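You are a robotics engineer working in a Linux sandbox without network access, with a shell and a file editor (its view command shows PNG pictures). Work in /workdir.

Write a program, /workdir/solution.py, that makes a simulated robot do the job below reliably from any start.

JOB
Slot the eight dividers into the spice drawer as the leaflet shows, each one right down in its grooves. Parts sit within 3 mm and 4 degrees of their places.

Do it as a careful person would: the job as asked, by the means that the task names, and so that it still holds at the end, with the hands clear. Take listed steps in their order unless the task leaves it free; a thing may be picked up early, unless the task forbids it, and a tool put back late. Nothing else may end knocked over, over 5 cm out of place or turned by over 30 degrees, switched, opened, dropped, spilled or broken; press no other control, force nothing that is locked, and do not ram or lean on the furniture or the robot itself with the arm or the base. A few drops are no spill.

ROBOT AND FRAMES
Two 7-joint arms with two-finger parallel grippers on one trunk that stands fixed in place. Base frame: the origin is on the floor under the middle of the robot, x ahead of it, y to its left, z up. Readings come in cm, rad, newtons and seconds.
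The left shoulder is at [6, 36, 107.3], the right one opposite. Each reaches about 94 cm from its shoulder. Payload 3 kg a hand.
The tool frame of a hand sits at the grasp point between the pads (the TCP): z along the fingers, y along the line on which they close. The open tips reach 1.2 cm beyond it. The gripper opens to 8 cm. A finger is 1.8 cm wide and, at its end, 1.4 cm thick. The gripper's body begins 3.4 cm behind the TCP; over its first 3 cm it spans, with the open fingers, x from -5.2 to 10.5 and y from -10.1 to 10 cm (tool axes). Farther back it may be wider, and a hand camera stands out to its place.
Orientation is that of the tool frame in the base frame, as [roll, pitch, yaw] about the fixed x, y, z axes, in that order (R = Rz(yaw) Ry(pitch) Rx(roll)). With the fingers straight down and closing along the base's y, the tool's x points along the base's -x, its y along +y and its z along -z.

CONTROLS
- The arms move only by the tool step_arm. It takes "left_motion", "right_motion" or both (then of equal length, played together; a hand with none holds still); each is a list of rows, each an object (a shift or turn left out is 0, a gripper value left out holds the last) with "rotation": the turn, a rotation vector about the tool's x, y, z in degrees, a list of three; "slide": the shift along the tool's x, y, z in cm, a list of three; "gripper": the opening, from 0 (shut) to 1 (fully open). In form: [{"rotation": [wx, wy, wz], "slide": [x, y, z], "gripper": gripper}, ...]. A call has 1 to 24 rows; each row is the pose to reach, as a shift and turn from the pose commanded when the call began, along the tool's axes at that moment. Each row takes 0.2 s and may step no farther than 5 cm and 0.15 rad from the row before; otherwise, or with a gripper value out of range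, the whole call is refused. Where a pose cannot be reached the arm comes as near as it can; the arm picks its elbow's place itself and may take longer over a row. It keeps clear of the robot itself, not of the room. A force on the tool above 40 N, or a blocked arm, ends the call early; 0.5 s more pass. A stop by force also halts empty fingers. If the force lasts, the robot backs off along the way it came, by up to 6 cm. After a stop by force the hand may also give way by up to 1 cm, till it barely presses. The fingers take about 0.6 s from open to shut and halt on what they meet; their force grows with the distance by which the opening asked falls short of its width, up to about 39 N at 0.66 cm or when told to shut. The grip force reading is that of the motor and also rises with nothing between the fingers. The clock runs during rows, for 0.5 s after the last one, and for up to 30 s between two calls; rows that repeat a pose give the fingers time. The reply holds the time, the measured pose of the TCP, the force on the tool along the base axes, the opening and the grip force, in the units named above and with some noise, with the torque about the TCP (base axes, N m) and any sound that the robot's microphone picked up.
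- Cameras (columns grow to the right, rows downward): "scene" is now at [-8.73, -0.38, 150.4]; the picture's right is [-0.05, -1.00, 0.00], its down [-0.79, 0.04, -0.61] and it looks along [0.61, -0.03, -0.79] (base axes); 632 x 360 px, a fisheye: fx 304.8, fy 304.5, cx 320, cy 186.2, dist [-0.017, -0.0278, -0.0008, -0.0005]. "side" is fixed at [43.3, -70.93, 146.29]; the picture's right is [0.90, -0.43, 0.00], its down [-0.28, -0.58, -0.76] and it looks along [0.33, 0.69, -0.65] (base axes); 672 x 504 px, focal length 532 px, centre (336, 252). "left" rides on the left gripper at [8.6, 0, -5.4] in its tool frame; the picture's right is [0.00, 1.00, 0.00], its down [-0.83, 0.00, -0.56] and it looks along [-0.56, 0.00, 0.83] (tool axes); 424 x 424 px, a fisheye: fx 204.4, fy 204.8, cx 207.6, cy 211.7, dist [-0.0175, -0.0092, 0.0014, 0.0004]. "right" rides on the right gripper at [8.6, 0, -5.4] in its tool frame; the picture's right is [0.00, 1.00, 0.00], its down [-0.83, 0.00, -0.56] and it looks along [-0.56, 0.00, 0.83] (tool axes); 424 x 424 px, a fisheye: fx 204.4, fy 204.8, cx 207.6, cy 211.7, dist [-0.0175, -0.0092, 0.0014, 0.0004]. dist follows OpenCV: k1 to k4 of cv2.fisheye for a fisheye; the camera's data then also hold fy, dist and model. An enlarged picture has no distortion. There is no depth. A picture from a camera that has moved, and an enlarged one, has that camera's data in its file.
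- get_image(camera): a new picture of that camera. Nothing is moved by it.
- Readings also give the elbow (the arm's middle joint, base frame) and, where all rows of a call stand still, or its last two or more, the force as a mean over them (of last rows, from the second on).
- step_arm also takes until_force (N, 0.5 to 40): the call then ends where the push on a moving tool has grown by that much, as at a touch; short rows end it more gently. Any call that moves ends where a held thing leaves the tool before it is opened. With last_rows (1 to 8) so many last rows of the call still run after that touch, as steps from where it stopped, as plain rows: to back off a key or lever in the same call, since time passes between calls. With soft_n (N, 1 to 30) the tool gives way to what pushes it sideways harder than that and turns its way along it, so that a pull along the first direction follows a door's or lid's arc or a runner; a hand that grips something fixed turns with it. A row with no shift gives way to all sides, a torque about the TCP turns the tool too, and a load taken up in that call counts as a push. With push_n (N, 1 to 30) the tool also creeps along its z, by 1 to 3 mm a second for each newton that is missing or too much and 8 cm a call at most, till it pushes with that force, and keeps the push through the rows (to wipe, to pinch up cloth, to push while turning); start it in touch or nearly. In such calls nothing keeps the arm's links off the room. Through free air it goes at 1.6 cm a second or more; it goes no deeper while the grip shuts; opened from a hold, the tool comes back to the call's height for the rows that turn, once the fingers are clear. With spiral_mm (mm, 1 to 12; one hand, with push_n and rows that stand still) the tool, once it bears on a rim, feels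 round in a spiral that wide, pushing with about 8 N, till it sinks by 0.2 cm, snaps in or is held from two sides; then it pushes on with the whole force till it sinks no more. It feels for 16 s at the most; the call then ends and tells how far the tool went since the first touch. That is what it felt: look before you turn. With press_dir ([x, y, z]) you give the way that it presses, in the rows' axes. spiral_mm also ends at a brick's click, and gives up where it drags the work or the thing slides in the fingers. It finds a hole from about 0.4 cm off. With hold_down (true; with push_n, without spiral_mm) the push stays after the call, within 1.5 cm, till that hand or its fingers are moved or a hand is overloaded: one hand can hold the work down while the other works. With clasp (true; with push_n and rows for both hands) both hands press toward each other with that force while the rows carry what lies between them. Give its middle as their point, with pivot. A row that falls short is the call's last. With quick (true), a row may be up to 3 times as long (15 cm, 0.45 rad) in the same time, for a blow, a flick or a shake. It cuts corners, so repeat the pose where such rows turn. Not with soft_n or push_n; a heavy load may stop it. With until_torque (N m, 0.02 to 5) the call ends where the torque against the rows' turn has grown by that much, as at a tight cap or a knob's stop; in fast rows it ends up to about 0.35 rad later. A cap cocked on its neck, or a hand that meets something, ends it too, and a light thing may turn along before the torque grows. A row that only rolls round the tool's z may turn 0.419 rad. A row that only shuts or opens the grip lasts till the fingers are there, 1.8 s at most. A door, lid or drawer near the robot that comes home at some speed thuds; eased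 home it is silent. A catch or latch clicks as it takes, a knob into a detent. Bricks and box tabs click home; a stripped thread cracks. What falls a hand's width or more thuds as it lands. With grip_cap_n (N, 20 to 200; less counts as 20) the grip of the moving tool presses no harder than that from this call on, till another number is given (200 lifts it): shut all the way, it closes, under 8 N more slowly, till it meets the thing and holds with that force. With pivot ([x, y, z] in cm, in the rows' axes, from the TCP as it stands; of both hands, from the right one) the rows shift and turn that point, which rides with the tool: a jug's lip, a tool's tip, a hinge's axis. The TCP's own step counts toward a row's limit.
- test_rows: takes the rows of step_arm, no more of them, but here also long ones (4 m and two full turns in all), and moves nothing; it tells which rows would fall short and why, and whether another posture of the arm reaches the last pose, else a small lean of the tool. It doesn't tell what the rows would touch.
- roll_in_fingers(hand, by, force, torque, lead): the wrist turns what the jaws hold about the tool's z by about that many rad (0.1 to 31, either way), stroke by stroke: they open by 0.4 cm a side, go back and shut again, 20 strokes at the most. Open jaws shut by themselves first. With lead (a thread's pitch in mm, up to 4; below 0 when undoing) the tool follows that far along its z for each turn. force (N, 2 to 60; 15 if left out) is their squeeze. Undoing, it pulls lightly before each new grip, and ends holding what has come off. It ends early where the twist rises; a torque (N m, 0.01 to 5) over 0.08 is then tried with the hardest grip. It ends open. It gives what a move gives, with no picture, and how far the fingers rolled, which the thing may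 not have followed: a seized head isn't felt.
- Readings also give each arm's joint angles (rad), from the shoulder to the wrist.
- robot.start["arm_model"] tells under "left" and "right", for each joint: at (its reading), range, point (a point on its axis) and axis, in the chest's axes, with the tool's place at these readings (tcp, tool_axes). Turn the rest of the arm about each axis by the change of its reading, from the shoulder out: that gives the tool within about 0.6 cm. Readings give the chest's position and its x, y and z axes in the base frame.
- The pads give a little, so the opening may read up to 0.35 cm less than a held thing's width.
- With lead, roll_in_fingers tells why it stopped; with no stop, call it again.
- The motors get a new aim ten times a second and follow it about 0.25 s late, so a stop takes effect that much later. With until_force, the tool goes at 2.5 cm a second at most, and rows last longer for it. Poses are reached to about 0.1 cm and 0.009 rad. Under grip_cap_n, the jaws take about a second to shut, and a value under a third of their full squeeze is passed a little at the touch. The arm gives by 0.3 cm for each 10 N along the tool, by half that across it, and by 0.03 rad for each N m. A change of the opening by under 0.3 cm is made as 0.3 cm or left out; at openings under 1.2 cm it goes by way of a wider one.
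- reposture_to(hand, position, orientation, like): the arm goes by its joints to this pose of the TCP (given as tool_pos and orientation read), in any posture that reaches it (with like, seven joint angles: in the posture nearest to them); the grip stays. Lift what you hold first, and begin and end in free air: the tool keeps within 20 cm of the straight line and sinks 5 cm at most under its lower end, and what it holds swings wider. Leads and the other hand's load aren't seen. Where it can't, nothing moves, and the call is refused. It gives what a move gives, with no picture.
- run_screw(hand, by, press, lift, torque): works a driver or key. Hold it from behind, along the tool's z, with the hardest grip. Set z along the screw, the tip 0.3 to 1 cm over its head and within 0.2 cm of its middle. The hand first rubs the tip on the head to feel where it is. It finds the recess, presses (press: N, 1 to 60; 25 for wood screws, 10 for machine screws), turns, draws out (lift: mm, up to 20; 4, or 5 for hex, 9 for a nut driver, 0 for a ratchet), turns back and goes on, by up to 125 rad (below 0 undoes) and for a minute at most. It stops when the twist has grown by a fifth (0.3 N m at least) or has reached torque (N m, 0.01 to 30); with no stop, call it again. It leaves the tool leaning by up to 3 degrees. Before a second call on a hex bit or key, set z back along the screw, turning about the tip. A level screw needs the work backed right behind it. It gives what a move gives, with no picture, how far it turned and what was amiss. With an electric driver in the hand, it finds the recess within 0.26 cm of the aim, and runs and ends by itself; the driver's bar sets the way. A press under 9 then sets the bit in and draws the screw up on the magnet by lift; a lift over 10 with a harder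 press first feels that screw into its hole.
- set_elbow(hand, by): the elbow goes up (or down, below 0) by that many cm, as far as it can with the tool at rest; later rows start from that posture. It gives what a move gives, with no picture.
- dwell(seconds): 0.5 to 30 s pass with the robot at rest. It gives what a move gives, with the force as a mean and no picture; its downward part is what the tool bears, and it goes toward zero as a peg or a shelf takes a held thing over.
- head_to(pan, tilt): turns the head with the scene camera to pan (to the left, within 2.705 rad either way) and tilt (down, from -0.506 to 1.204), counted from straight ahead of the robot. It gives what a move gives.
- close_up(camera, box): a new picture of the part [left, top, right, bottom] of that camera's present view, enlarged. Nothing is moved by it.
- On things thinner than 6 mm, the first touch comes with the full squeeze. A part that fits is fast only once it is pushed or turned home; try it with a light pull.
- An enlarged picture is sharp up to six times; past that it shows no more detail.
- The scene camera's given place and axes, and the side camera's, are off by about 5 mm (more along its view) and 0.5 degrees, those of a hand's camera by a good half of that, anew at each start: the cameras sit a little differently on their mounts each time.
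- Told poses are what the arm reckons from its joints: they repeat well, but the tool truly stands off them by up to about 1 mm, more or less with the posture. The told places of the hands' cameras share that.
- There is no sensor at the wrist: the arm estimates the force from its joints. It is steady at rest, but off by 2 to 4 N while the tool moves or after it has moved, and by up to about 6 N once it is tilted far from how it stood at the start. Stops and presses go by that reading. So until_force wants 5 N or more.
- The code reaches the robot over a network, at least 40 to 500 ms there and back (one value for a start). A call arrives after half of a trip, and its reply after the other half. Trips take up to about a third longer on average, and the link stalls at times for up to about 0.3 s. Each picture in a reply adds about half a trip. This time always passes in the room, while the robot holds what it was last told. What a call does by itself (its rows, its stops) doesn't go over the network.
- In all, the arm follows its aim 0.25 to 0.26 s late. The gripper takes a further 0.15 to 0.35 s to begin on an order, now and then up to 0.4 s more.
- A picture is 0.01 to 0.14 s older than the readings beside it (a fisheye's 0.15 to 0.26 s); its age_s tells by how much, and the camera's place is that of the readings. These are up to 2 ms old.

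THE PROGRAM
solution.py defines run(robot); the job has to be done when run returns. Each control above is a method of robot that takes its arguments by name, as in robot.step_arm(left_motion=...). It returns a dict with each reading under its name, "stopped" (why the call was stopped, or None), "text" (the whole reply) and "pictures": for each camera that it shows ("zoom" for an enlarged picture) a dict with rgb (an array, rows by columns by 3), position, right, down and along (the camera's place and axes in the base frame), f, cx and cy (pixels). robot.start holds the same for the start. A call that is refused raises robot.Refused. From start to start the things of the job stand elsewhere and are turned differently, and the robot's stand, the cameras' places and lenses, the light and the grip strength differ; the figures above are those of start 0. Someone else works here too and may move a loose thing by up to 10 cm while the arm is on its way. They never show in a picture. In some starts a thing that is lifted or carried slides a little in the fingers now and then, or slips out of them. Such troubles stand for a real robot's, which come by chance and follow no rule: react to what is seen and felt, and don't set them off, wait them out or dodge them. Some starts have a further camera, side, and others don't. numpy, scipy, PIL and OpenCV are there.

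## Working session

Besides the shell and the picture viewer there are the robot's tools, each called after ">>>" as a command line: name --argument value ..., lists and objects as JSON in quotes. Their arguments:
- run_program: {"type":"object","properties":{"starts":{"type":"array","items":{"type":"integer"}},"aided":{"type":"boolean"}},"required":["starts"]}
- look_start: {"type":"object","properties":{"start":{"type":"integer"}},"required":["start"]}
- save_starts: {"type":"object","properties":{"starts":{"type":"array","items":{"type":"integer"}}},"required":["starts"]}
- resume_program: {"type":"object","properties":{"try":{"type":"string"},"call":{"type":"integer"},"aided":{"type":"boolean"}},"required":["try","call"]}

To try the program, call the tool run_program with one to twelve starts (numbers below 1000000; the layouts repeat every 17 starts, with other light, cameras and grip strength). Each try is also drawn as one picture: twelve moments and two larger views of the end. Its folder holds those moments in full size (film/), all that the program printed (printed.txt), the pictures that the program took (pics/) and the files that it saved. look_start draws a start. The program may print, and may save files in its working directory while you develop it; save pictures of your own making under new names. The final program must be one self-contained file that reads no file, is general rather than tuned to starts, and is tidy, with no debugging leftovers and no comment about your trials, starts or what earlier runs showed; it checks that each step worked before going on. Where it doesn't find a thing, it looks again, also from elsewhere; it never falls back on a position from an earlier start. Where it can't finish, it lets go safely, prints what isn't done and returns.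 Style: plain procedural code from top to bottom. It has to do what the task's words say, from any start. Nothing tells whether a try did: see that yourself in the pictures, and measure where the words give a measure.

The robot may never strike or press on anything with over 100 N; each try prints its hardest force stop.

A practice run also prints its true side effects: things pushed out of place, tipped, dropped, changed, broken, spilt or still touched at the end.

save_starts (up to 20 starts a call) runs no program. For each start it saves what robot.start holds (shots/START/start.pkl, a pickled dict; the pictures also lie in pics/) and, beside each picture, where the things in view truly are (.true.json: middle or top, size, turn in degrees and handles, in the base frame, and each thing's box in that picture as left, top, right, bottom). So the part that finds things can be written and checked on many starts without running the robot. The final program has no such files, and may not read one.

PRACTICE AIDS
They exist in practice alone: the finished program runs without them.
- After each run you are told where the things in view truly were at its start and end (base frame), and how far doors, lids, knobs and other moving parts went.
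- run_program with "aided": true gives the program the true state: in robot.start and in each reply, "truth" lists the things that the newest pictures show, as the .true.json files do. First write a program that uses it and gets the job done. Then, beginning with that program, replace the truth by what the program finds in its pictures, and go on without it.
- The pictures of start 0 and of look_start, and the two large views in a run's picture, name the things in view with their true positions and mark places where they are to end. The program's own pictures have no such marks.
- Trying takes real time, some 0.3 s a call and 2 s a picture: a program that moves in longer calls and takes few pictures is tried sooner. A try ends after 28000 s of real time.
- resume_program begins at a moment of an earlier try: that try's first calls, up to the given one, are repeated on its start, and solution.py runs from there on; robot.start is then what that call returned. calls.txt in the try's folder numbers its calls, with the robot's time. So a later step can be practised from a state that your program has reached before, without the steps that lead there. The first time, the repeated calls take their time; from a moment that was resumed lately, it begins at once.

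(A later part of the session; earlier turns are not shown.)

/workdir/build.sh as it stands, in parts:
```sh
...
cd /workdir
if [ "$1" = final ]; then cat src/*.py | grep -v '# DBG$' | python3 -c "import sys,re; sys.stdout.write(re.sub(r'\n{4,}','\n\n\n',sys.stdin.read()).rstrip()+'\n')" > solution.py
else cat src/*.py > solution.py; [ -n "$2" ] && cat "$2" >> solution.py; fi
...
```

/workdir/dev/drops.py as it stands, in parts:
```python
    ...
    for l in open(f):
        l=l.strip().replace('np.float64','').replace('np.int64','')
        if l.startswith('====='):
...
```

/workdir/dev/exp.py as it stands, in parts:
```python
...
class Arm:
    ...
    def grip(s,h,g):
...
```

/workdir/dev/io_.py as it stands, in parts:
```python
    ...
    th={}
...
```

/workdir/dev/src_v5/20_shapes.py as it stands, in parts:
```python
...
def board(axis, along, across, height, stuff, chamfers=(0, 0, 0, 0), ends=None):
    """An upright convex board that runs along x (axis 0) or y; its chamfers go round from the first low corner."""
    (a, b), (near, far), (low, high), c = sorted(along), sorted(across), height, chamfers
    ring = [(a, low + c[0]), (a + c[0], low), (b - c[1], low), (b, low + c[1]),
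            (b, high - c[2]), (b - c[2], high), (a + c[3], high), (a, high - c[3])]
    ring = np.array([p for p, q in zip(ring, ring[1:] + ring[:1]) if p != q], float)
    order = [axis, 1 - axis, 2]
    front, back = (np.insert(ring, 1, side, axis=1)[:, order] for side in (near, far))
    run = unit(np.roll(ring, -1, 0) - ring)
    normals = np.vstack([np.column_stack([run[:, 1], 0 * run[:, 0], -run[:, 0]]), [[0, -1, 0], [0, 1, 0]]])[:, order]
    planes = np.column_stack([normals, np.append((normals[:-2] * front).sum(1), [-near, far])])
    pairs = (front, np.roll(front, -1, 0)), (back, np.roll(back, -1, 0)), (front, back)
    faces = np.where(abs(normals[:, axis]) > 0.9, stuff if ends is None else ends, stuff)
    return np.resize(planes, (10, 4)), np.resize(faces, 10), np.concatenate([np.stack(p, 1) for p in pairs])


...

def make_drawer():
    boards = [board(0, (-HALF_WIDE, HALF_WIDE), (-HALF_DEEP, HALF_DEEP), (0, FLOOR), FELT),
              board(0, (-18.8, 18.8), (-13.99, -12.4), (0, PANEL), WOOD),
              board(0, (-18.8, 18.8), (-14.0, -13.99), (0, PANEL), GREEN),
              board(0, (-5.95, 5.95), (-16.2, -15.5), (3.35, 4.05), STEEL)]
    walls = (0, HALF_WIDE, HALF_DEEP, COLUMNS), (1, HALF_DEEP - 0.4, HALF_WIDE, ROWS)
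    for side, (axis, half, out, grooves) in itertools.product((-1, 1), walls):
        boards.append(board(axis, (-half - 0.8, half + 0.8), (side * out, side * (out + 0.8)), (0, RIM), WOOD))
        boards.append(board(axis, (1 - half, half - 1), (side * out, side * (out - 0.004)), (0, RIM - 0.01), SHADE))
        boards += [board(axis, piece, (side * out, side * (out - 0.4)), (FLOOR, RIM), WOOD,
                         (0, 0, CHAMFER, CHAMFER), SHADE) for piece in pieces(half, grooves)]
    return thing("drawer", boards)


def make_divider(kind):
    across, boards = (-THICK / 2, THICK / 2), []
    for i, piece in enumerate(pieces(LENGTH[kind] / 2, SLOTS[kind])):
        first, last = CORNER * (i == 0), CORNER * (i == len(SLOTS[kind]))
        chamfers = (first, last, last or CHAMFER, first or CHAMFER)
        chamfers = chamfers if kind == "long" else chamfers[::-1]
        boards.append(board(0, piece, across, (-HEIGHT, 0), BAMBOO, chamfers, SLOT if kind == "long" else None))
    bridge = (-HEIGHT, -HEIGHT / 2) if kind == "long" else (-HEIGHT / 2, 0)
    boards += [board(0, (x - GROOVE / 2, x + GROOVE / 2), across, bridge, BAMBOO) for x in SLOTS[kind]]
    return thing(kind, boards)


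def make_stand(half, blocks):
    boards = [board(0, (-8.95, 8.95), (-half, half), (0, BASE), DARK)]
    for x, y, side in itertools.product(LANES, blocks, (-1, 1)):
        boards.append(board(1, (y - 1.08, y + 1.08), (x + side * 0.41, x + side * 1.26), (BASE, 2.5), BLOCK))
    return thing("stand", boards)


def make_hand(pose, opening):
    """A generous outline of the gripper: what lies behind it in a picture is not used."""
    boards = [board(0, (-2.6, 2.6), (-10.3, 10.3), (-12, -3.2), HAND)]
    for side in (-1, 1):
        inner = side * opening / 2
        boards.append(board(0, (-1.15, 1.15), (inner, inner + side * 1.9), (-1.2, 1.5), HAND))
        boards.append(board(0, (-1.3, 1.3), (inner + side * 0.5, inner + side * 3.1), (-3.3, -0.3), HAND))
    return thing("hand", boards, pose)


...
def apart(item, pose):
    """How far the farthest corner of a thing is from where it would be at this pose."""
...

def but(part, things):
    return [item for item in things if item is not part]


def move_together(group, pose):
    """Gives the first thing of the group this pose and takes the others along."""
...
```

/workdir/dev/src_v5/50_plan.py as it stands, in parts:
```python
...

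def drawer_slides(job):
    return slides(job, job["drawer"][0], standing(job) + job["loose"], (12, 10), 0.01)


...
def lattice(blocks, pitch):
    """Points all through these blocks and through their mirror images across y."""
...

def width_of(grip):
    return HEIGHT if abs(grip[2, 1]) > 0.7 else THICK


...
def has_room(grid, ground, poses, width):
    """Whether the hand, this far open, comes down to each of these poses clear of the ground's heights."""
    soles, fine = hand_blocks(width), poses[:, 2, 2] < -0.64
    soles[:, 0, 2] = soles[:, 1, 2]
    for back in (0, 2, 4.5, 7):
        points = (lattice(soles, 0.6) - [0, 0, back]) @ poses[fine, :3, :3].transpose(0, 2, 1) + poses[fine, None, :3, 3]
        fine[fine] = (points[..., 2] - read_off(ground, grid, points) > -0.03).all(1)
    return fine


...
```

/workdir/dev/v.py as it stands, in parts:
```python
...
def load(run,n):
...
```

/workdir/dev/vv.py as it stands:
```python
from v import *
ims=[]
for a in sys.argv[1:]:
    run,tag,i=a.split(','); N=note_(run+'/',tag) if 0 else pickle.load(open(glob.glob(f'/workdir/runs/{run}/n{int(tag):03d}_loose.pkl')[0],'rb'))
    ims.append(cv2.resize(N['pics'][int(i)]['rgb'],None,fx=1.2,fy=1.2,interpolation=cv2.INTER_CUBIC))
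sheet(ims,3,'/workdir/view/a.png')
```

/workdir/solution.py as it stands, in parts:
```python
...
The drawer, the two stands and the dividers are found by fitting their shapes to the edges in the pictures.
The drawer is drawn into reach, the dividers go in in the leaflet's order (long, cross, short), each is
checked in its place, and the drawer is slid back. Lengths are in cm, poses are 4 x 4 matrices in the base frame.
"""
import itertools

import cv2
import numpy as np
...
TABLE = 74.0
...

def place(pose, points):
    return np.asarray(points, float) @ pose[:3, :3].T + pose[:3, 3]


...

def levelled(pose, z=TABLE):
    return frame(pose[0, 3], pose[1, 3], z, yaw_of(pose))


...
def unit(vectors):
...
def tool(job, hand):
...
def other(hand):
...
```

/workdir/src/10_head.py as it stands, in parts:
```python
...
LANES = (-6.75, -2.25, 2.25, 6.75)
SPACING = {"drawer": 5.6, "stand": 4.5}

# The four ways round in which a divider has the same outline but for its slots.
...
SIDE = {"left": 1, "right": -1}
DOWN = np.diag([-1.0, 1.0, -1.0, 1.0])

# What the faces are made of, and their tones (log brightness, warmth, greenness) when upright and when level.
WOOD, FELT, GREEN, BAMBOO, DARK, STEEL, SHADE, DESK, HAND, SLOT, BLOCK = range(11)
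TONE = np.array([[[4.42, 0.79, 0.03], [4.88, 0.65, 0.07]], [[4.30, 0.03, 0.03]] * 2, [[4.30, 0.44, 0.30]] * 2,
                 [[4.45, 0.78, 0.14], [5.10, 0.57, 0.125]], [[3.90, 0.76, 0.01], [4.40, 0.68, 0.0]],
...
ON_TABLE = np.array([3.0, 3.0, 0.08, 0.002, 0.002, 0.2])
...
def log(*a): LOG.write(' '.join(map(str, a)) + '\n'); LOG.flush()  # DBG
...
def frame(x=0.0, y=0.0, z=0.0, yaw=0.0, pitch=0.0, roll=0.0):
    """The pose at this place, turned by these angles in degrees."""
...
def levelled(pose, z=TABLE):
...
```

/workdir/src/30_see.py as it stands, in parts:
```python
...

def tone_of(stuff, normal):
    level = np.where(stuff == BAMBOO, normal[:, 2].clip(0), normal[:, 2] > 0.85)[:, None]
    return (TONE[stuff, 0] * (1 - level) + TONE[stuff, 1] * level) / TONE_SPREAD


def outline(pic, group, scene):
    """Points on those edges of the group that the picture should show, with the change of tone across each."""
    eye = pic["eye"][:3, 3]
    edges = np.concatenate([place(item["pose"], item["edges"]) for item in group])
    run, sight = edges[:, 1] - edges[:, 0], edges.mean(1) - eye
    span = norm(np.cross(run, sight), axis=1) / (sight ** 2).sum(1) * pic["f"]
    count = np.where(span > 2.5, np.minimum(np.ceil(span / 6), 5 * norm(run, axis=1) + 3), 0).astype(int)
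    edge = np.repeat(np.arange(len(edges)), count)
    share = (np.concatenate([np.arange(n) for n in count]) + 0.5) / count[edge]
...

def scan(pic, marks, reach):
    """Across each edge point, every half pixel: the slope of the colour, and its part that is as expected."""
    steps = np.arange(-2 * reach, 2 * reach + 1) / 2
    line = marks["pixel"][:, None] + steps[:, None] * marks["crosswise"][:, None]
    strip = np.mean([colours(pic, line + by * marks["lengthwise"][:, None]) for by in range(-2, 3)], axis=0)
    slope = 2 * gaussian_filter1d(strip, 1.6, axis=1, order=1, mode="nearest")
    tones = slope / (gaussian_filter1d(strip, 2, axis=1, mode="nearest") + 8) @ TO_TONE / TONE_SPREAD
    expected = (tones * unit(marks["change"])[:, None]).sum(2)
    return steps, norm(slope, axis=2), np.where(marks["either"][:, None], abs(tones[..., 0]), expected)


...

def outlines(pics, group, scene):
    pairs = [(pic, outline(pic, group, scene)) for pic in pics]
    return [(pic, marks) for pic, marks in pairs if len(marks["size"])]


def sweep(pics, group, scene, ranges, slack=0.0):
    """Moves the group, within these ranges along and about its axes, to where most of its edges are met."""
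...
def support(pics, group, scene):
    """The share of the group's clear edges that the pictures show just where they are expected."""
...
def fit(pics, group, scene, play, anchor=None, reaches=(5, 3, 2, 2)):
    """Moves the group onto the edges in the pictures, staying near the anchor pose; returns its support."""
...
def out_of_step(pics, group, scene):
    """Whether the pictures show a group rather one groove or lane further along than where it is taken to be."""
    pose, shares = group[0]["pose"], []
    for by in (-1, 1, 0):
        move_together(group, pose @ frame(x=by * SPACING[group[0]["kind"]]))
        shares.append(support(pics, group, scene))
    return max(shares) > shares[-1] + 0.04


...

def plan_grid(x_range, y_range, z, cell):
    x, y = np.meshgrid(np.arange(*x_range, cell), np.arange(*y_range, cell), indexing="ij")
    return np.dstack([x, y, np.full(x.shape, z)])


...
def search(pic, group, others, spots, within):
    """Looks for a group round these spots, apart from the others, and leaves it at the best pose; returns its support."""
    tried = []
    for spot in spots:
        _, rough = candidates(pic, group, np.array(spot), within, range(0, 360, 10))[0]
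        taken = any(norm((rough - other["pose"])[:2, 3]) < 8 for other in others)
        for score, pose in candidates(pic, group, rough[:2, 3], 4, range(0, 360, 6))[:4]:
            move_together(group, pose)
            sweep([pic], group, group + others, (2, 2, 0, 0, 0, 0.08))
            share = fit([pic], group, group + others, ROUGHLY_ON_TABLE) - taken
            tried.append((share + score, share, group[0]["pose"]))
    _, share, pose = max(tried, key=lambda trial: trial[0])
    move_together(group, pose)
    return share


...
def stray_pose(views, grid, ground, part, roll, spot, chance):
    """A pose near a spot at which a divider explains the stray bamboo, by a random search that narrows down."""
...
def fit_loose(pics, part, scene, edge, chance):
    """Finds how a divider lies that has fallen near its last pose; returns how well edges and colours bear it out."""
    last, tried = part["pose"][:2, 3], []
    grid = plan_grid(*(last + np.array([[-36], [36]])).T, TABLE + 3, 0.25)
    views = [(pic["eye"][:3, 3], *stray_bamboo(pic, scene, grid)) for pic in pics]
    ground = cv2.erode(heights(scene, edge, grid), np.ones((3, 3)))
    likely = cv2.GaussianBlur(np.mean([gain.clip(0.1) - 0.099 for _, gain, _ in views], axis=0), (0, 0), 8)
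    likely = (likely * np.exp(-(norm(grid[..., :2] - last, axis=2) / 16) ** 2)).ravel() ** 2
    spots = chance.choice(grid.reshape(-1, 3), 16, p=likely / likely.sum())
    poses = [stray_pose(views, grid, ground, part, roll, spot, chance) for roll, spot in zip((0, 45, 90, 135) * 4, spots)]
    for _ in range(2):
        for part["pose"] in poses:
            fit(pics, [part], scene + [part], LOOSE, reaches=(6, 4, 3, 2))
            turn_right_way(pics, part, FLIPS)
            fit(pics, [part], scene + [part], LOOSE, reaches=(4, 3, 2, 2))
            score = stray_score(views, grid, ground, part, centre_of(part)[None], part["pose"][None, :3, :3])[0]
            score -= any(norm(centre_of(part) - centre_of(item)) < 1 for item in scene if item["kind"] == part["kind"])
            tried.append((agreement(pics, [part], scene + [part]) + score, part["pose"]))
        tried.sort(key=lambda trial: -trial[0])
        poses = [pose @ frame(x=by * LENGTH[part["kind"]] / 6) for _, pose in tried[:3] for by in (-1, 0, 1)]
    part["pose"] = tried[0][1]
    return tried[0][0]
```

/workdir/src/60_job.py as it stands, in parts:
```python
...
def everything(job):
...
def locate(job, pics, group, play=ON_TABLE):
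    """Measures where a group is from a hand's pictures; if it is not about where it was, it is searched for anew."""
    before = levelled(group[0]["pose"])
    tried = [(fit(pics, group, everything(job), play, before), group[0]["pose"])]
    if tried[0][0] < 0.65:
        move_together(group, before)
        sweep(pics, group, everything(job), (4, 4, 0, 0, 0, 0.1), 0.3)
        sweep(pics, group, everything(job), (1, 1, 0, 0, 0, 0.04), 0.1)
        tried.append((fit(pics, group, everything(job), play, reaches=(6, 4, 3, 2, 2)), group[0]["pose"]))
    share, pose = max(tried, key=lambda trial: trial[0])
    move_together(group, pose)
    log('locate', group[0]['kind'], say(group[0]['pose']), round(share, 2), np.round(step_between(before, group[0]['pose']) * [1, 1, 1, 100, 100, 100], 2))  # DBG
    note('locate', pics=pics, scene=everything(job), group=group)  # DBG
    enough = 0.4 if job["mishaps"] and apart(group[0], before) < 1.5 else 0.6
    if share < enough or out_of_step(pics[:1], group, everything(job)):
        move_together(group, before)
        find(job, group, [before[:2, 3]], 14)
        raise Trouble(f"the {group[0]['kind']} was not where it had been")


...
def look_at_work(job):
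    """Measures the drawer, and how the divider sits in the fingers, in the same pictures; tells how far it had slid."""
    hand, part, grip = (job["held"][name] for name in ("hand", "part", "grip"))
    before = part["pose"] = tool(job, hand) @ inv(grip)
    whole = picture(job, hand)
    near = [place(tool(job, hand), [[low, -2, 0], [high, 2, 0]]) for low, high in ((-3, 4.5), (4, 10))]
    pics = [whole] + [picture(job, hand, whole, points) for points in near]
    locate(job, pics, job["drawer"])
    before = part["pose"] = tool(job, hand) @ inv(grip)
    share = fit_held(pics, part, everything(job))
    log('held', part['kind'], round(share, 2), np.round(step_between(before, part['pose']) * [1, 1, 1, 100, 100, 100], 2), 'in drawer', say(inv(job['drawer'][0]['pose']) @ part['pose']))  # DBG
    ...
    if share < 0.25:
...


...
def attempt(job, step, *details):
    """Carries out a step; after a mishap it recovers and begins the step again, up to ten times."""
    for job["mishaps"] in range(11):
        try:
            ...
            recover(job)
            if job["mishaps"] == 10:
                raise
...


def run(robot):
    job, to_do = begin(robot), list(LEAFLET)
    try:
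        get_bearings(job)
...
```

```bash
cd /workdir/runs && ls 026_start8/*loose* | xargs -n1 basename | tr '\n' ' '; sed -n 687,720p 026_start8/log.txt | grep -v flips | cut -c1-200; cd ../dev; export OMP_NUM_THREADS=1; ls ../runs/026_start8/*loose* | tail -3 | head -2 | sed 's/.*n\([0-9]*\)_loose.pkl/026_start8,\1,0 026_start8,\1,1 026_start8,\1,2/' | xargs python3 vv.py
```

```text
n070_loose.pkl n086_loose.pkl n089_loose.pkl n108_loose.pkl n128_loose.pkl n133_loose.pkl n137_loose.pkl n140_loose.pkl n143_loose.pkl Trying again: there was no room round the fallen short divider.
  move left (61.26 23.38 96.00 | 67.25 0.00 0.00) err [-0.4  -0.4   1.1  -0.18  0.07 38.71] [-0.7, 0.3, -0.6] [0.02, -0.03, -0.11] 2.81 0.0 J [ 1.   0.3 -0.8] T 991.6 None 
  move left (61.26 23.38 96.00 | 67.25 0.00 0.00) err [-0.01  0.06  0.06  0.36 -0.   -0.09] [-0.2, 1.1, -0.6] [0.04, -0.04, 0.07] 2.81 0.0 J [ 1.1  0.3 -0.9] T 993.9 None 
  move left (59.52 31.38 96.00 | -42.75 0.00 0.00) err [-0.03  0.09 -0.03  0.66  0.2  -0.25] [-0.7, -1.3, -0.2] [0.17, -0.1, 0.02] 2.81 0.0 J [ 0.7  0.1 -0.6] T 999.8 None 
  move left (67.64 30.28 96.00 | -152.75 0.00 0.00) err [-0.11 -0.   -0.02 -0.04  0.7   0.56] [-1.3, 0.1, 1.2] [-0.1, -0.06, 0.03] 2.81 0.0 J [ 0.5  0.4 -0.4] T 1005.8 None 
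loose short 1.17 (65.20 24.28 74.40 | 4.07 0.27 -90.31) [([65.1, 24.3, 74.3], -175.0, 90)]
pick_up_way 0 0 []
drag_way (65.20 24.28 74.00 | -175.93 0.00 0.00) (65.20 29.28 74.00 | -175.93 0.00 0.00) 16
  move left (65.20 24.28 87.90 | -85.93 0.00 0.00) err [-0.01  0.05 -0.02 -0.04  0.3   0.09] [0.0, 0.4, 1.6] [0.08, 0.06, 0.23] 6.0 0.0 J [ 0.7  0.5 -0.5] T 1015.9 None 
```

View /workdir/view/a.png

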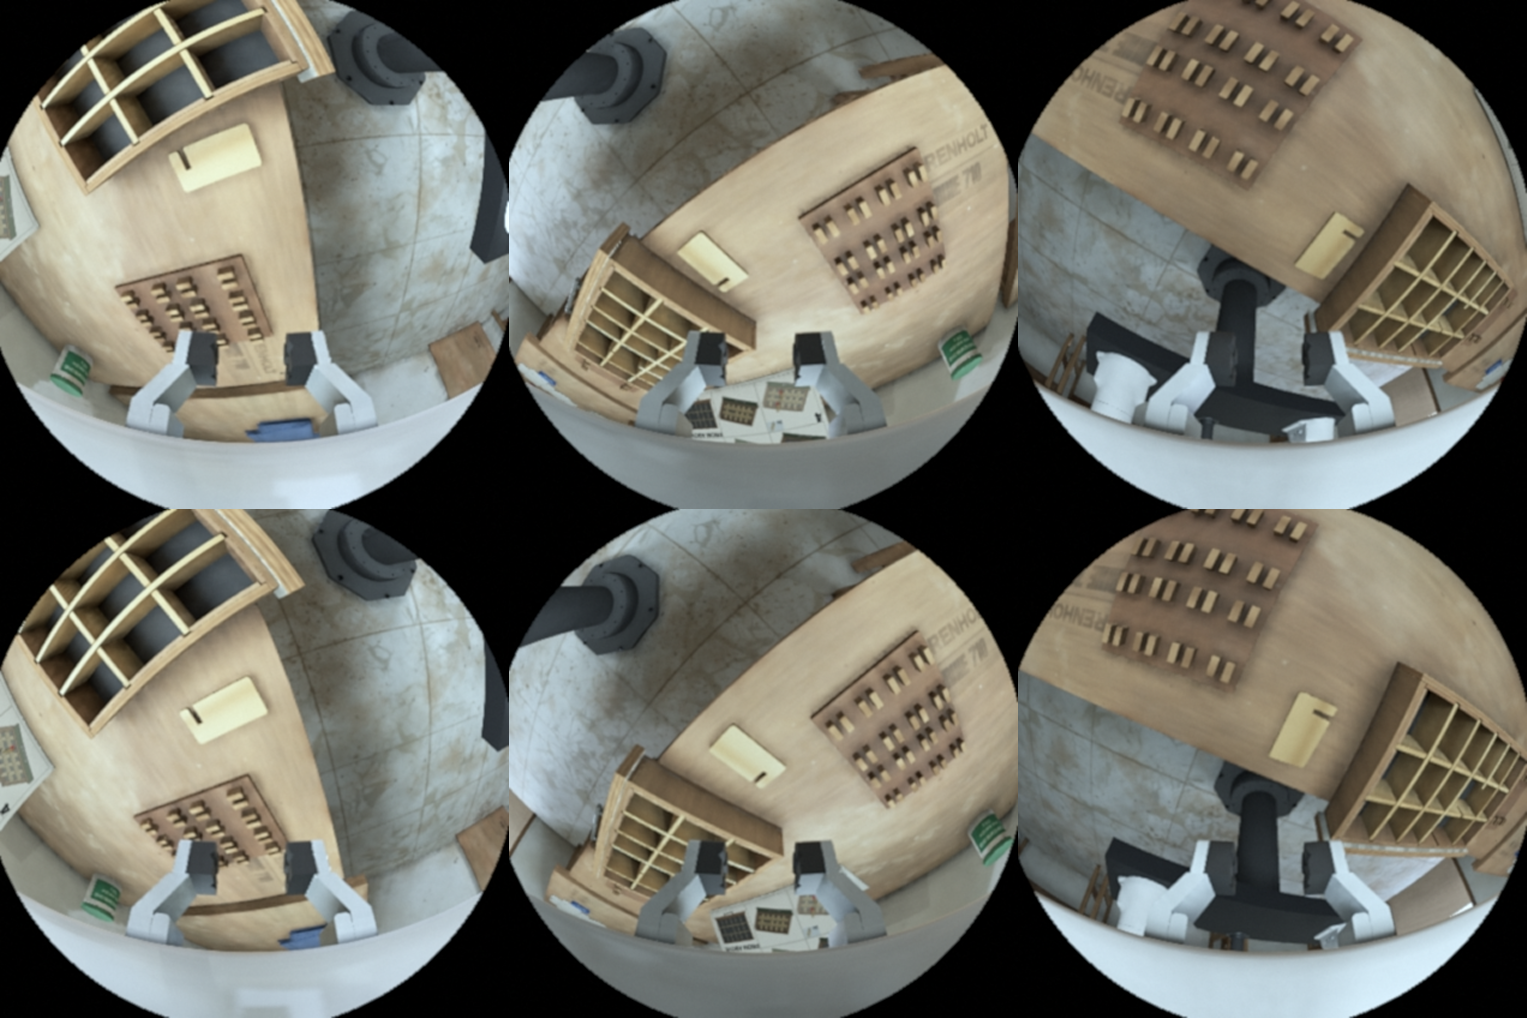

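```bash
cd /workdir/runs && python3 - <<'E'
import glob,re
nd=0
for f in sorted(glob.glob('0[012][0-9]_*/log.txt')):
    L=open(f).read().split('\n')
    nd+=sum(l.startswith('drag_way') for l in L)
    for i,l in enumerate(L):
        if 'passed its limit' in l and l.startswith('  move'):
            ctx=[x.split()[0] for x in L[max(0,i-6):i] if not x.startswith(' ') and x]
            print(f[:-8],re.search(r'limit at (\d+)',l)[1],'N',ctx,l[:100])
print(nd,'drags')
E
sed -n 439p 026_start8/calls.txt; sed -n 721,726p 026_start8/log.txt | cut -c1-200
```

```text
022_start13 40 N ['loose', 'pick_up_way', 'drag_way']   move left (83.70 18.63 76.57 | -74.40 -10.00 0.00) err [ 4.04 -4.43  0.54 -0.04 -0.15  0.01] [-1.7
022_start14 40 N ['pick_up_way', 'closer']   move right (51.52 -20.50 75.28 | -162.57 11.89 -0.04) err [-0.07  0.01 -0.09  0.09  0.14  0.01] [0
022_start2 40 N ['loose', 'pick_up_way', 'drag_way']   move left (57.02 33.91 75.81 | -114.21 0.00 0.00) err [ 8.000e-02  4.740e+00  1.000e-02  1.600e-01
026_start8 61 N ['loose', 'pick_up_way', 'drag_way']   move left (64.06 28.84 75.80 | -84.57 0.00 0.00) err [-3.43  0.3  -0.04  0.04 -0.   -0.14] [0.6, 0
50 drags
439 982.5 s step_arm
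  move left (65.20 24.28 77.10 | -85.93 0.00 0.00) err [ 0.03 -0.01  0.01  0.06 -0.6   0.09] [-0.1, -0.8, 1.2] [0.05, -0.01, 0.03] 6.0 0.0 J [ 0.6  0.7 -0.4] T 1021.1 None 
  move left (65.18 24.30 77.09 | -85.98 -0.34 -0.03) err [-0.05 -0.    1.29 -0.    0.2  -0.  ] [-3.1, 1.0, 8.5] [-0.03, 0.04, 0.06] 6.0 0.4 J [ 0.6  0.7 -0.4] T 1024.1 None 
  move left (65.20 29.28 75.80 | -85.93 0.00 0.00) err [-0.14  0.02 -0.01 -0.06  0.   -0.01] [-0.1, -4.2, 8.1] [0.0, -0.08, 0.09] 5.98 0.1 J [ 0.5  0.7 -0.4] T 1027.1 None 
  move left (65.23 29.14 87.90 | -85.92 0.00 0.03) err [ 0.14 -0.01  0.21  0.    0.2   0.  ] [-0.9, 0.1, -0.2] [-0.05, -0.11, -0.13] 6.0 0.1 J [ 0.6  0.5 -0.5] T 1029.5 None 
TROUBLE there was no room round the fallen short divider
Trying again: there was no room round the fallen short divider.
```

```bash
cd /workdir/dev && export OMP_NUM_THREADS=1 && cat > falsel.py <<'E'
from h import *
import random
from multiprocessing import Pool
fs=sorted(sum([glob.glob(f'/workdir/runs/{a}*/n*_locate.pkl') for a in ('022','023','026')],[]))
random.seed(1); fs=random.sample(fs,420)
def one(f):
    N=pickle.load(open(f,'rb')); pics=N['pics']; g=N['group']; scene=N['scene']; rng=np.random.default_rng(hash(f)%1000)
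    for p in pics: p['rgb']=p['rgb'].astype(np.float32)
    true=g[0]['pose']; own=support(pics,g,scene)
    a=rng.choice([0,90,180,270,rng.uniform(0,360),rng.uniform(0,360)]); d=rng.uniform(2,10)
    before=levelled(true)@frame(yaw=a)@frame(x=d,yaw=-a); move_together(g,before)
    tried=[(fit(pics,g,scene,ON_TABLE,before),g[0]['pose'])]
    if tried[0][0]<0.65:
        move_together(g,before); sweep(pics,g,scene,(4,4,0,0,0,0.1),0.3); sweep(pics,g,scene,(1,1,0,0,0,0.04),0.1)
        tried.append((fit(pics,g,scene,ON_TABLE,reaches=(6,4,3,2,2)),g[0]['pose']))
    share,pose=max(tried,key=lambda t:t[0]); move_together(g,pose)
    return g[0]['kind'],own,share,apart(g[0],true),apart(g[0],before),out_of_step(pics[:1],g,scene),a,d,len(g),f[14:]
if __name__=='__main__':
    R=Pool(2).map(one,fs)
    for k in ('drawer','stand'):
        Q=[r for r in R if r[0]==k]; W=[r for r in Q if r[3]>0.6]
        print(k,len(Q),'own',np.percentile([r[1] for r in Q],[0,1,5,50]).round(2),'wrong',len(W))
        for r in sorted([r for r in W if not r[5]],key=lambda r:-r[2])[:9]: print('  own %.2f share %.2f off %.1f moved %.1f'%r[1:5],'a%d d%.1f n%d'%r[6:9],r[9])
E
timeout 570 python3 falsel.py
```

```text
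drawer 280 own [0.46 0.71 0.75 0.85] wrong 197
  own 0.88 share 0.87 off 5.6 moved 2.3 a0 d3.4 n3 022_start2/n052_locate.pkl
  own 0.86 share 0.84 off 5.6 moved 5.5 a118 d5.1 n2 026_start7/n034_locate.pkl
  own 0.85 share 0.82 off 5.6 moved 1.0 a180 d4.7 n2 023_start5/n037_locate.pkl
  own 0.85 share 0.80 off 5.7 moved 4.1 a39 d6.1 n3 022_start7/n059_locate.pkl
  own 0.88 share 0.70 off 5.4 moved 0.3 a180 d5.2 n6 023_start5/n100_locate.pkl
  own 0.87 share 0.67 off 7.7 moved 0.3 a270 d7.9 n7 022_start3/n108_locate.pkl
  own 0.84 share 0.67 off 7.6 moved 1.6 a270 d6.0 n7 023_start11/n153_locate.pkl
  own 0.83 share 0.67 off 7.7 moved 1.2 a270 d8.8 n7 023_start5/n113_locate.pkl
  own 0.75 share 0.66 off 11.2 moved 5.8 a30 d8.3 n8 023_start1/n221_locate.pkl
stand 140 own [0.55 0.66 0.7  0.79] wrong 90
  own 0.66 share 0.85 off 1.3 moved 3.5 a0 d3.3 n5 026_start3/n010_locate.pkl
  own 0.88 share 0.61 off 3.2 moved 5.0 a114 d7.8 n5 026_start4/n042_locate.pkl
  own 0.90 share 0.60 off 14.0 moved 5.2 a90 d8.8 n2 022_start14/n124_locate.pkl
  own 0.85 share 0.53 off 3.1 moved 1.4 a270 d4.5 n5 026_start4/n043_locate.pkl
  own 0.87 share 0.52 off 7.6 moved 3.8 a112 d4.6 n5 026_start8/n042_locate.pkl
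  own 0.86 share 0.50 off 6.2 moved 0.1 a90 d6.3 n4 023_start1/n040_locate.pkl
  own 0.78 share 0.49 off 14.1 moved 4.8 a270 d9.3 n3 026_start12/n084_locate.pkl
  own 0.89 share 0.49 off 5.1 moved 2.8 a251 d7.2 n5 022_start5/n043_locate.pkl
  own 0.84 share 0.48 off 9.0 moved 1.7 a0 d7.3 n5 022_start13/n019_locate.pkl
```

```bash
cd /workdir/runs && python3 - <<'E'
import glob,re,numpy as np
M=[]
for f in sorted(glob.glob('01[0-9]_*/log.txt')+glob.glob('02[236]_*/log.txt')):
    L=open(f).read().split('\n')
    for i,l in enumerate(L):
        m=re.match(r'locate (\w+) \(.*\) ([\d.]+) \[(.*)\]',l)
        if m:
            v=[float(x) for x in m[3].split()]; r=23 if m[1]=='drawer' else 14.4
            M.append((np.hypot(v[0],v[1])+abs(v[5])/100*r*0.8,float(m[2]),m[1],f[:-8],i))
a=np.array([m[0] for m in M]); print(len(a),[(t,(a>t).sum()) for t in (1.5,2,2.5,3,4)])
for m in sorted(M,reverse=True)[:14]: print(np.round(m[:2],2),m[2:])
s=np.array([m[1] for m in M]); print([(t,(s<t).sum()) for t in (0.4,.45,0.5,.55,.6)])
E
```

```text
3219 [(1.5, np.int64(89)), (2, np.int64(45)), (2.5, np.int64(30)), (3, np.int64(25)), (4, np.int64(4))]
[7.55 0.13] ('stand', '013_start28', 77)
[6.89 0.22] ('drawer', '010_start32', 31)
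[6.15 0.1 ] ('drawer', '023_start6', 639)
[4.72 0.87] ('drawer', '010_start32', 48)
[3.46 0.49] ('drawer', '023_start1', 1116)
[3.17 0.88] ('drawer', '019_start8', 6)
[3.16 0.88] ('drawer', '018_start8', 6)
[3.16 0.89] ('drawer', '022_start8', 6)
[3.13 0.89] ('drawer', '017_start8', 6)
[3.13 0.86] ('stand', '022_start8', 11)
[3.12 0.89] ('drawer', '026_start8', 6)
[3.1  0.86] ('stand', '018_start8', 11)
[3.1  0.87] ('stand', '017_start8', 11)
[3.1  0.86] ('stand', '019_start8', 11)
[(0.4, np.int64(9)), (0.45, np.int64(11)), (0.5, np.int64(21)), (0.55, np.int64(28)), (0.6, np.int64(44))]
```

```bash
cd /workdir/runs && sed -n 20,34p 010_start32/log.txt | cut -c1-170; echo; sed -n 72,80p 013_start28/log.txt | cut -c1-170; echo;  sed -n 633,643p 023_start6/log.txt | cut -c1-170
```

```text
  move left (69.15 -0.63 89.00 | -110.00 0.00 0.00) err [ 0.02 -0.07  0.03 -0.36 -0.7   0.37] [0.5, 0.0, 1.1] [0.0, 0.01, 0.1] 7.99 0.0 None 
calibrate left [-0.34  0.01 -0.04  0.21  0.15  0.03] (80.53 -7.10 74.00 | -169.49 -0.06 0.00) [np.float64(0.74), np.float64(0.88), np.float64(0.85)]
edge 56.55648834738774 0.3777292984909074
spot [ -9.  -2. -30.] [7.2 7.  6.5 7.5 7.5 7.5 6.9 7.5] 322
  move left (69.97 3.75 88.51 | -169.49 -0.06 0.00) err [ 0.01  0.03 -0.    0.37  0.1  -0.16] [0.3, 0.7, 0.9] [-0.15, -0.02, 0.09] 5.2 0.0 None 
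locate drawer (80.53 -7.10 74.05 | -169.55 0.00 -0.09) 0.8 [-0.01 -0.    0.05 -0.16  0.11 -0.1 ]
  move left (69.99 3.76 82.57 | -169.55 0.00 -0.09) err [ 0.06  0.04 -0.06  0.21 -0.01 -0.26] [0.3, -1.4, 0.9] [0.03, -0.06, 0.1] 5.2 0.0 None 
  move left (69.99 3.76 79.57 | -169.55 0.00 -0.09) err [-0.12  0.01  0.07  0.21 -0.01 -0.26] [0.0, -0.6, 0.5] [-0.07, -0.13, 0.08] 5.2 0.0 None 
  grip left 2.79 34.4 [-0.7, -1.5, 1.8] None
  move left (67.71 5.63 79.45 | 160.37 -0.12 0.18) err [ 0.07 -0.3   0.01  0.37  0.41 -3.86] [3.7, 1.5, 0.1] [0.03, 0.02, 1.04] 3.57 33.7 None 
  grip left 4.76 0.1 [0.8, -0.5, 0.2] None
  move left (67.75 5.66 89.54 | 160.52 0.00 -0.09) err [ 0.02 -0.06  0.05 -0.32 -0.3   0.  ] [0.9, -0.5, 0.1] [-0.01, -0.14, 0.04] 4.76 0.1 None 
locate drawer (75.41 -6.07 73.95 | 171.52 0.03 -0.02) 0.22 [-2.2  -3.42 -0.05 -0.03  0.05 15.36]
===== ('long', 0.0, np.float64(-3.8), 0) 60.5
  move left (69.27 31.03 86.96 | 12.61 -0.14 0.05) err [  2.93 -10.43  -1.05   0.54  -0.4  157.47] [-0.1, 0.3, 0.7] [-0.17, -0.14, 0.01] 2.75 0.1 None 

  move left (52.00 46.00 108.00 | 0.00 0.00 0.00) err [-0.01  0.07  0.    0.16 -0.2   0.16] [0.7, 0.7, 0.5] [-0.15, 0.05, -0.05] 2.81 0.1 None 
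find stand (70.87 39.71 74.02 | 122.19 -0.04 0.02) 0.18
  move left (76.49 38.44 104.00 | 0.00 0.00 0.00) err [ 0.05 -0.01  0.06  0.16  0.    0.16] [-1.4, 2.5, -2.3] [-0.31, -0.01, -0.2] 2.81 0.0 None 
find by hand stand (73.03 40.96 73.97 | 128.36 0.10 -0.03) 0.15
TROUBLE the stand was not found
  move left (70.69 39.45 87.01 | 38.39 -0.03 0.23) err [-0.04  0.02 -0.02  0.04 -0.14 -0.16] [0.7, -0.5, -0.3] [-0.14, 0.04, -0.1] 2.81 0.1 None 
locate stand (79.96 40.43 73.95 | 131.36 -0.02 -0.03) 0.13 [-4.72 -5.1  -0.05 -0.05 -0.03  5.24]
  move left (52.00 46.00 108.00 | 0.00 0.00 0.00) err [-0.06 -0.06 -0.04 -0.66  0.3   0.16] [-0.6, 0.4, 0.3] [-0.22, -0.04, -0.02] 2.81 0.0 None 
find stand (70.81 39.80 73.99 | 122.96 -0.02 0.03) 0.18

  move right (73.91 -2.22 83.28 | 177.10 -15.74 -14.63) err [-0.01 -0.03  0.06 -0.21  0.23  0.57] [0.4, -0.6, 0.2] [0.04, 0.05, 0.08] 2.24 0.1 J [0.3 1.1 0.2] T 840.9 Non
  move right (73.91 -2.22 83.28 | 177.10 -15.74 -14.63) err [-0.02  0.09  0.05 -0.43  0.04 -0.18] [0.1, -0.3, 1.1] [0.02, -0.07, 0.11] 2.24 0.2 J [0.3 1.1 0.2] T 841.6 No
  move right (73.91 -2.22 83.28 | 177.10 -15.74 -14.63) err [ 0.05 -0.04 -0.05  0.27 -0.06 -0.55] [-0.6, -0.2, 0.3] [-0.03, -0.04, -0.05] 2.24 0.2 J [0.2 1.1 0.2] T 842.4
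  grip right 0.54 43.3 [-0.5, -5.0, 0.4] None
  move right (74.05 -2.52 88.60 | 176.91 -15.70 -14.42) err [-0.04 -0.35  0.06  0.76 -0.41 -0.39] [-0.9, -1.2, -15.4] [-0.11, -0.15, 0.04] 0.54 42.9 J [0.2 1.  0.3] T 845
  move right (79.06 -7.36 87.95 | -3.38 -6.94 0.02) err [   2.18    1.92   -0.57  -19.57    7.02 -125.2 ] [-0.3, 0.5, -1.6] [-0.13, -0.08, -0.02] 0.51 43.3 J [ 0.5  0.9 -
  move right (79.06 -7.36 87.95 | -3.38 -6.94 0.02) err [-0.01  0.    0.04  0.72 -0.09  0.26] [-0.9, -0.1, -1.0] [-0.09, -0.22, 0.06] 0.51 43.0 J [ 0.7  1.  -0.5] T 855.8
locate drawer (76.83 -4.97 74.04 | -91.41 -0.05 -0.06) 0.1 [ 3.35  4.38  0.04 -0.09 -0.1   3.43]
  move right (52.00 -46.00 108.00 | 0.00 0.00 0.00) err [ 0.08 -0.08  0.15 -0.04 -0.2   0.46] [0.1, -1.0, -1.1] [-0.07, 0.1, 0.15] 0.51 43.2 J [ 0.6 -0.3 -0.8] T 862.2 No
find drawer (75.53 -3.02 73.98 | -143.81 -0.25 1.04) 0.83
TROUBLE the drawer was not where it had been
```

```bash
cd /workdir && python3 - <<'E'
def sub(f,a,b):
    s=open(f).read(); assert s.count(a)==1,(f,a,s.count(a)); open(f,'w').write(s.replace(a,b))
sub('src/10_head.py',"SPACING = {\"drawer\": 5.6, \"stand\": 4.5}\n","REPEATS = {\"drawer\": ((5.6, 0), (-5.6, 0), (0, 7.6), (0, -7.6)), \"stand\": ((4.5, 0), (-4.5, 0))}\n")
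sub('src/30_see.py',"""    for by in (-1, 1, 0):
        move_together(group, pose @ frame(x=by * SPACING[group[0]["kind"]]))
""","""    for shift in (*REPEATS[group[0]["kind"]], (0, 0)):
        move_together(group, pose @ frame(*shift))
""")
sub('src/60_job.py',"""    enough = 0.4 if job["mishaps"] and apart(group[0], before) < 1.5 else 0.6
    if share < enough or out_of_step(pics[:1], group, everything(job)):
""","""    moved, afresh = apart(group[0], before), not job["mishaps"]
    enough = 0.6 if moved > 1.5 else 0.52 if afresh else 0.4
    if share < enough or afresh and moved > 4 or out_of_step(pics[:1], group, everything(job)):
""")
sub('src/60_job.py',"""begins the step again, up to ten times.\"\"\"
    for job["mishaps"] in range(11):""","""begins the step again.\"\"\"
    for job["mishaps"] in range(RETRIES + 1):""")
sub('src/60_job.py','job["mishaps"] == 10','job["mishaps"] == RETRIES')
sub('src/10_head.py','''DOWN = np.diag([-1.0, 1.0, -1.0, 1.0])
''','''DOWN = np.diag([-1.0, 1.0, -1.0, 1.0])

# How often a step is begun again before the job is given up.
RETRIES = 16
''')
E
./build.sh final; awk 'length>120{print FILENAME": "FNR": "length}' solution.py; python3 -m pyflakes solution.py 2>&1 | head; python3 - <<'E'
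import ast,re
s=open('/workdir/solution.py').read(); t=ast.parse(s)
names=[n.name for n in t.body if isinstance(n,(ast.FunctionDef,ast.ClassDef))]+[x.id for n in t.body if isinstance(n,ast.Assign) for tg in n.targets for x in ast.walk(tg) if isinstance(x,ast.Name)]
print('unused',[n for n in names if len(re.findall(r'\b'+n+r'\b',s))<2])
for f in t.body:
    if isinstance(f,ast.FunctionDef):
        st={n.id for n in ast.walk(f) if isinstance(n,ast.Name) and isinstance(n.ctx,ast.Store)}|{a.arg for a in f.args.args}
        ld={n.id for n in ast.walk(f) if isinstance(n,ast.Name) and isinstance(n.ctx,ast.Load)}
        if st-ld-{'_'}: print(f.name,'unused',st-ld-{'_'})
        sh=st&set(names)
        if sh: print(f.name,'shadows',sh)
        if not ast.get_docstring(f): print('nodoc',f.name,end='; ')
E
```

```text
1525 solution.py
solution.py: 496: 122
solution.py: 590: 122
solution.py: 942: 121
python3.13: No module named pyflakes
unused []
nodoc place; nodoc raised; nodoc yaw_of; nodoc levelled; nodoc wrapped; nodoc unit; board shadows {'run'}
nodoc make_drawer; nodoc make_divider; nodoc make_stand; make_hand shadows {'opening'}
nodoc centre_of; nodoc but; nodoc in_view; nodoc colours; nodoc tone_of; outline shadows {'run'}
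nodoc outlines; nodoc plan_grid; search shadows {'other'}
nodoc pose_in; nodoc tool; nodoc opening; nodoc set_grip; nodoc free_hands; nodoc other; nodoc drawer_slides; nodoc width_of; nodoc everything; nodoc group_of; nodoc run; 
```

```bash
cd /workdir && python3 - <<'E'
import re
def sub(f,a,b,n=1):
    s=open(f).read(); assert s.count(a)==n,(f,a,s.count(a)); open(f,'w').write(s.replace(a,b))
F='src/20_shapes.py'
sub(F,"""    run = unit(np.roll(ring, -1, 0) - ring)
    normals = np.vstack([np.column_stack([run[:, 1], 0 * run[:, 0], -run[:, 0]]), [[0, -1, 0], [0, 1, 0]]])[:, order]
""","""    sides = unit(np.roll(ring, -1, 0) - ring)
    normals = np.vstack([sides @ [[0, 0, -1], [1, 0, 0]], [[0, -1, 0], [0, 1, 0]]])[:, order]
""")
sub(F,"def make_hand(pose, opening):","def make_hand(pose, width):")
sub(F,"inner = side * opening / 2","inner = side * width / 2")
sub(F,"def place(pose, points):\n","def place(pose, points):\n    \"\"\"Points that are given in the frame of a pose, in the frame in which the pose is given.\"\"\"\n")
sub(F,"def levelled(pose, z=TABLE):\n","def levelled(pose, z=TABLE):\n    \"\"\"The upright pose with the same spot and heading.\"\"\"\n")
sub(F,"def make_drawer():\n","def make_drawer():\n    \"\"\"The drawer: floor, front panel, handle, and four walls with grooved liners.\"\"\"\n")
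sub(F,"def make_divider(kind):\n","def make_divider(kind):\n    \"\"\"A divider; a long one has its slots at the top, the others at the bottom.\"\"\"\n")
sub(F,"def make_stand(half, blocks):\n","def make_stand(half, blocks):\n    \"\"\"A stand: a base plate, with pairs of blocks at these places along each lane.\"\"\"\n")
sub(F,"def but(part, things):\n","def but(part, things):\n    \"\"\"All of the things but this one.\"\"\"\n")
F='src/30_see.py'
s=open(F).read()
a=s.index("def outline("); b=s.index("def scan(")
s=s[:a]+re.sub(r'\brun\b','course',s[a:b])+s[b:]
open(F,'w').write(s)
sub(F,"""    \"\"\"Looks for a group round these spots, apart from the others, and leaves it at the best pose; returns its support.\"\"\"""",
"""    \"\"\"Looks for a group round these spots, clear of the others, and leaves it at the best pose; returns the support.\"\"\"""".replace("and leaves it at the best pose; returns the support","and moves it to the best pose; returns its support").replace("Looks for","Seeks"))
sub(F,"""any(norm((rough - other["pose"])[:2, 3]) < 8 for other in others)""","""any(norm((rough - item["pose"])[:2, 3]) < 8 for item in others)""")
sub(F,"""    poses = [stray_pose(views, grid, ground, part, roll, spot, chance) for roll, spot in zip((0, 45, 90, 135) * 4, spots)]
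""","""    poses = [stray_pose(views, grid, ground, part, 45 * (i % 4), spot, chance) for i, spot in enumerate(spots)]
""")
sub(F,"def outlines(pics, group, scene):\n","def outlines(pics, group, scene):\n    \"\"\"Each picture that shows some of the group, with the group's edge points in it.\"\"\"\n")
sub(F,"def tone_of(stuff, normal):\n","def tone_of(stuff, normal):\n    \"\"\"The tones that faces of this stuff are expected to have.\"\"\"\n")
sub(F,"def plan_grid(x_range, y_range, z, cell):\n","def plan_grid(x_range, y_range, z, cell):\n    \"\"\"A level grid of points.\"\"\"\n")
F='src/50_plan.py'
sub(F,"""        points = (lattice(soles, 0.6) - [0, 0, back]) @ poses[fine, :3, :3].transpose(0, 2, 1) + poses[fine, None, :3, 3]
""","""        local = lattice(soles, 0.6) - [0, 0, back]
        points = local @ poses[fine, :3, :3].transpose(0, 2, 1) + poses[fine, None, :3, 3]
""")
sub(F,"def drawer_slides(job):\n","def drawer_slides(job):\n    \"\"\"The poses to which the drawer can be slid, and the effort of each.\"\"\"\n")
sub(F,"def width_of(grip):\n","def width_of(grip):\n    \"\"\"How much of a divider lies between the fingers in this grip.\"\"\"\n")
F='src/60_job.py'
sub(F,"""    locate(job, pics, job["drawer"])
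    before = part["pose"] = tool(job, hand) @ inv(grip)
""","""    locate(job, pics, job["drawer"])
""")
sub(F,"def run(robot):\n","def run(robot):\n    \"\"\"Does the job; if it cannot be finished, lets go safely and says what is left.\"\"\"\n")
E
./build.sh final; awk 'length>120{print FILENAME": "FNR": "length}' solution.py; cd dev; export OMP_NUM_THREADS=1; python3 - <<'E'
import numpy as np, importlib.util, glob
def load(src):
    d={}; exec('\n'.join('' if l.rstrip().endswith('# DBG') else l for l in src.split('\n')),d); return d
a=load(''.join(open(f).read() for f in sorted(glob.glob('/workdir/dev/src_v5/*.py')))); b=load(open('/workdir/solution.py').read())
for f,args in (('make_drawer',()),('make_divider',('long',)),('make_divider',('short',)),('make_stand',(11,(-7,7)))):
    print(f,abs(a[f](*args)['planes']-b[f](*args)['planes']).max())
E
grep -n "def outline" -A28 ../solution.py | grep -n course | cut -c1-140
```

```text
1525 solution.py
solution.py: 496: 122
solution.py: 590: 122
solution.py: 942: 121
make_drawer 0.0
make_divider 0.0
make_divider 0.0
make_stand 0.0Traceback (most recent call last):
  File "<stdin>", line 12, in <module>
  File "<stdin>", line 3, in sub
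AssertionError: ('src/20_shapes.py', 'def place(pose, points):\n', 0)
```

```bash
cd /workdir && python3 - <<'E'
import re,glob
def sub(a,b):
    fs=[f for f in glob.glob('src/*.py') if a in open(f).read()]; assert len(fs)==1,(a,fs)
    s=open(fs[0]).read(); assert s.count(a)==1,a; open(fs[0],'w').write(s.replace(a,b))
def doc(head,text): sub(head+"\n",head+'\n    """'+text+'"""\n')
doc("def place(pose, points):","Points that are given along the axes of a pose, in the frame in which the pose is given.")
doc("def levelled(pose, z=TABLE):","The upright pose with the same spot and heading.")
doc("def make_drawer():","The drawer: floor, front panel, handle, and four walls with grooved liners.")
doc("def make_divider(kind):","A divider; a long one has its slots at the top, the others at the bottom.")
doc("def make_stand(half, blocks):","A stand: a base plate, with pairs of blocks at these places along each lane.")
doc("def but(part, things):","All of the things but this one.")
F='src/30_see.py'
s=open(F).read()
a=s.index("def outline("); b=s.index("def scan(")
s=s[:a]+re.sub(r'\brun\b','course',s[a:b])+s[b:]
open(F,'w').write(s)
sub("Looks for a group round these spots, apart from the others, and leaves it at the best pose; returns its support.","Seeks a group round these spots, apart from the others, and leaves it at the best pose; returns its support.")
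sub("""any(norm((rough - other["pose"])[:2, 3]) < 8 for other in others)""","""any(norm((rough - item["pose"])[:2, 3]) < 8 for item in others)""")
sub("""    poses = [stray_pose(views, grid, ground, part, roll, spot, chance) for roll, spot in zip((0, 45, 90, 135) * 4, spots)]
""","""    poses = [stray_pose(views, grid, ground, part, 45 * (i % 4), spot, chance) for i, spot in enumerate(spots)]
""")
doc("def outlines(pics, group, scene):","Each picture that shows some of the group, with the group's edge points in it.")
doc("def tone_of(stuff, normal):","The tones that faces of this stuff are expected to have.")
doc("def plan_grid(x_range, y_range, z, cell):","A level grid of points.")
sub("""        points = (lattice(soles, 0.6) - [0, 0, back]) @ poses[fine, :3, :3].transpose(0, 2, 1) + poses[fine, None, :3, 3]
""","""        local = lattice(soles, 0.6) - [0, 0, back]
        points = local @ poses[fine, :3, :3].transpose(0, 2, 1) + poses[fine, None, :3, 3]
""")
doc("def drawer_slides(job):","The poses to which the drawer can be slid, and the effort of each.")
doc("def width_of(grip):","How much of a divider lies between the fingers in this grip.")
sub("""    locate(job, pics, job["drawer"])
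    before = part["pose"] = tool(job, hand) @ inv(grip)
""","""    locate(job, pics, job["drawer"])
""")
doc("def run(robot):","Does the job; if it cannot be finished, lets go safely and says what is left.")
sub('''The drawer is drawn into reach, the dividers go in in the leaflet's order (long, cross, short), each is
checked in its place, and the drawer is slid back. Lengths are in cm, poses are 4 x 4 matrices in the base frame.
''','''The drawer is drawn into reach, the dividers go in in the leaflet's order (long, cross, short), each is
checked in its place, and the drawer is slid back. A divider that falls is looked for and picked up again; one
that lies flat is passed to the other hand, which takes it by its top edge.

Lengths are in cm, and poses are 4 x 4 matrices in the base frame.
''')
E
./build.sh final; awk 'length>120{print FILENAME": "FNR": "length}' solution.py; grep -n "DBG\|log(\|note(\|pickle\|open(" solution.py; sed -n 1,12p solution.py; grep -n "course" solution.py | cut -c1-140
```

```text
1540 solution.py
486:    return np.log(colours(pic, project(pic, grid)) + 8) @ TO_TONE / TONE_SPREAD
"""Slot the eight dividers into the spice drawer as its leaflet shows.

The drawer, the two stands and the dividers are found by fitting their shapes to the edges in the pictures.
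The drawer is drawn into reach, the dividers go in in the leaflet's order (long, cross, short), each is
checked in its place, and the drawer is slid back. A divider that falls is looked for and picked up again; one
that lies flat is passed to the other hand, which takes it by its top edge.

Lengths are in cm, and poses are 4 x 4 matrices in the base frame.
"""
import itertools

import cv2
296:    course, sight = edges[:, 1] - edges[:, 0], edges.mean(1) - eye
297:    span = norm(np.cross(course, sight), axis=1) / (sight ** 2).sum(1) * pic["f"]
298:    count = np.where(span > 2.5, np.minimum(np.ceil(span / 6), 5 * norm(course, axis=1) + 3), 0).astype(int)
301:    points = edges[edge, 0] + share[:, None] * course[edge]
303:    points, along, length = points[keep], unit(course[edge[keep]]), norm(course[edge[keep]], axis=1)
```

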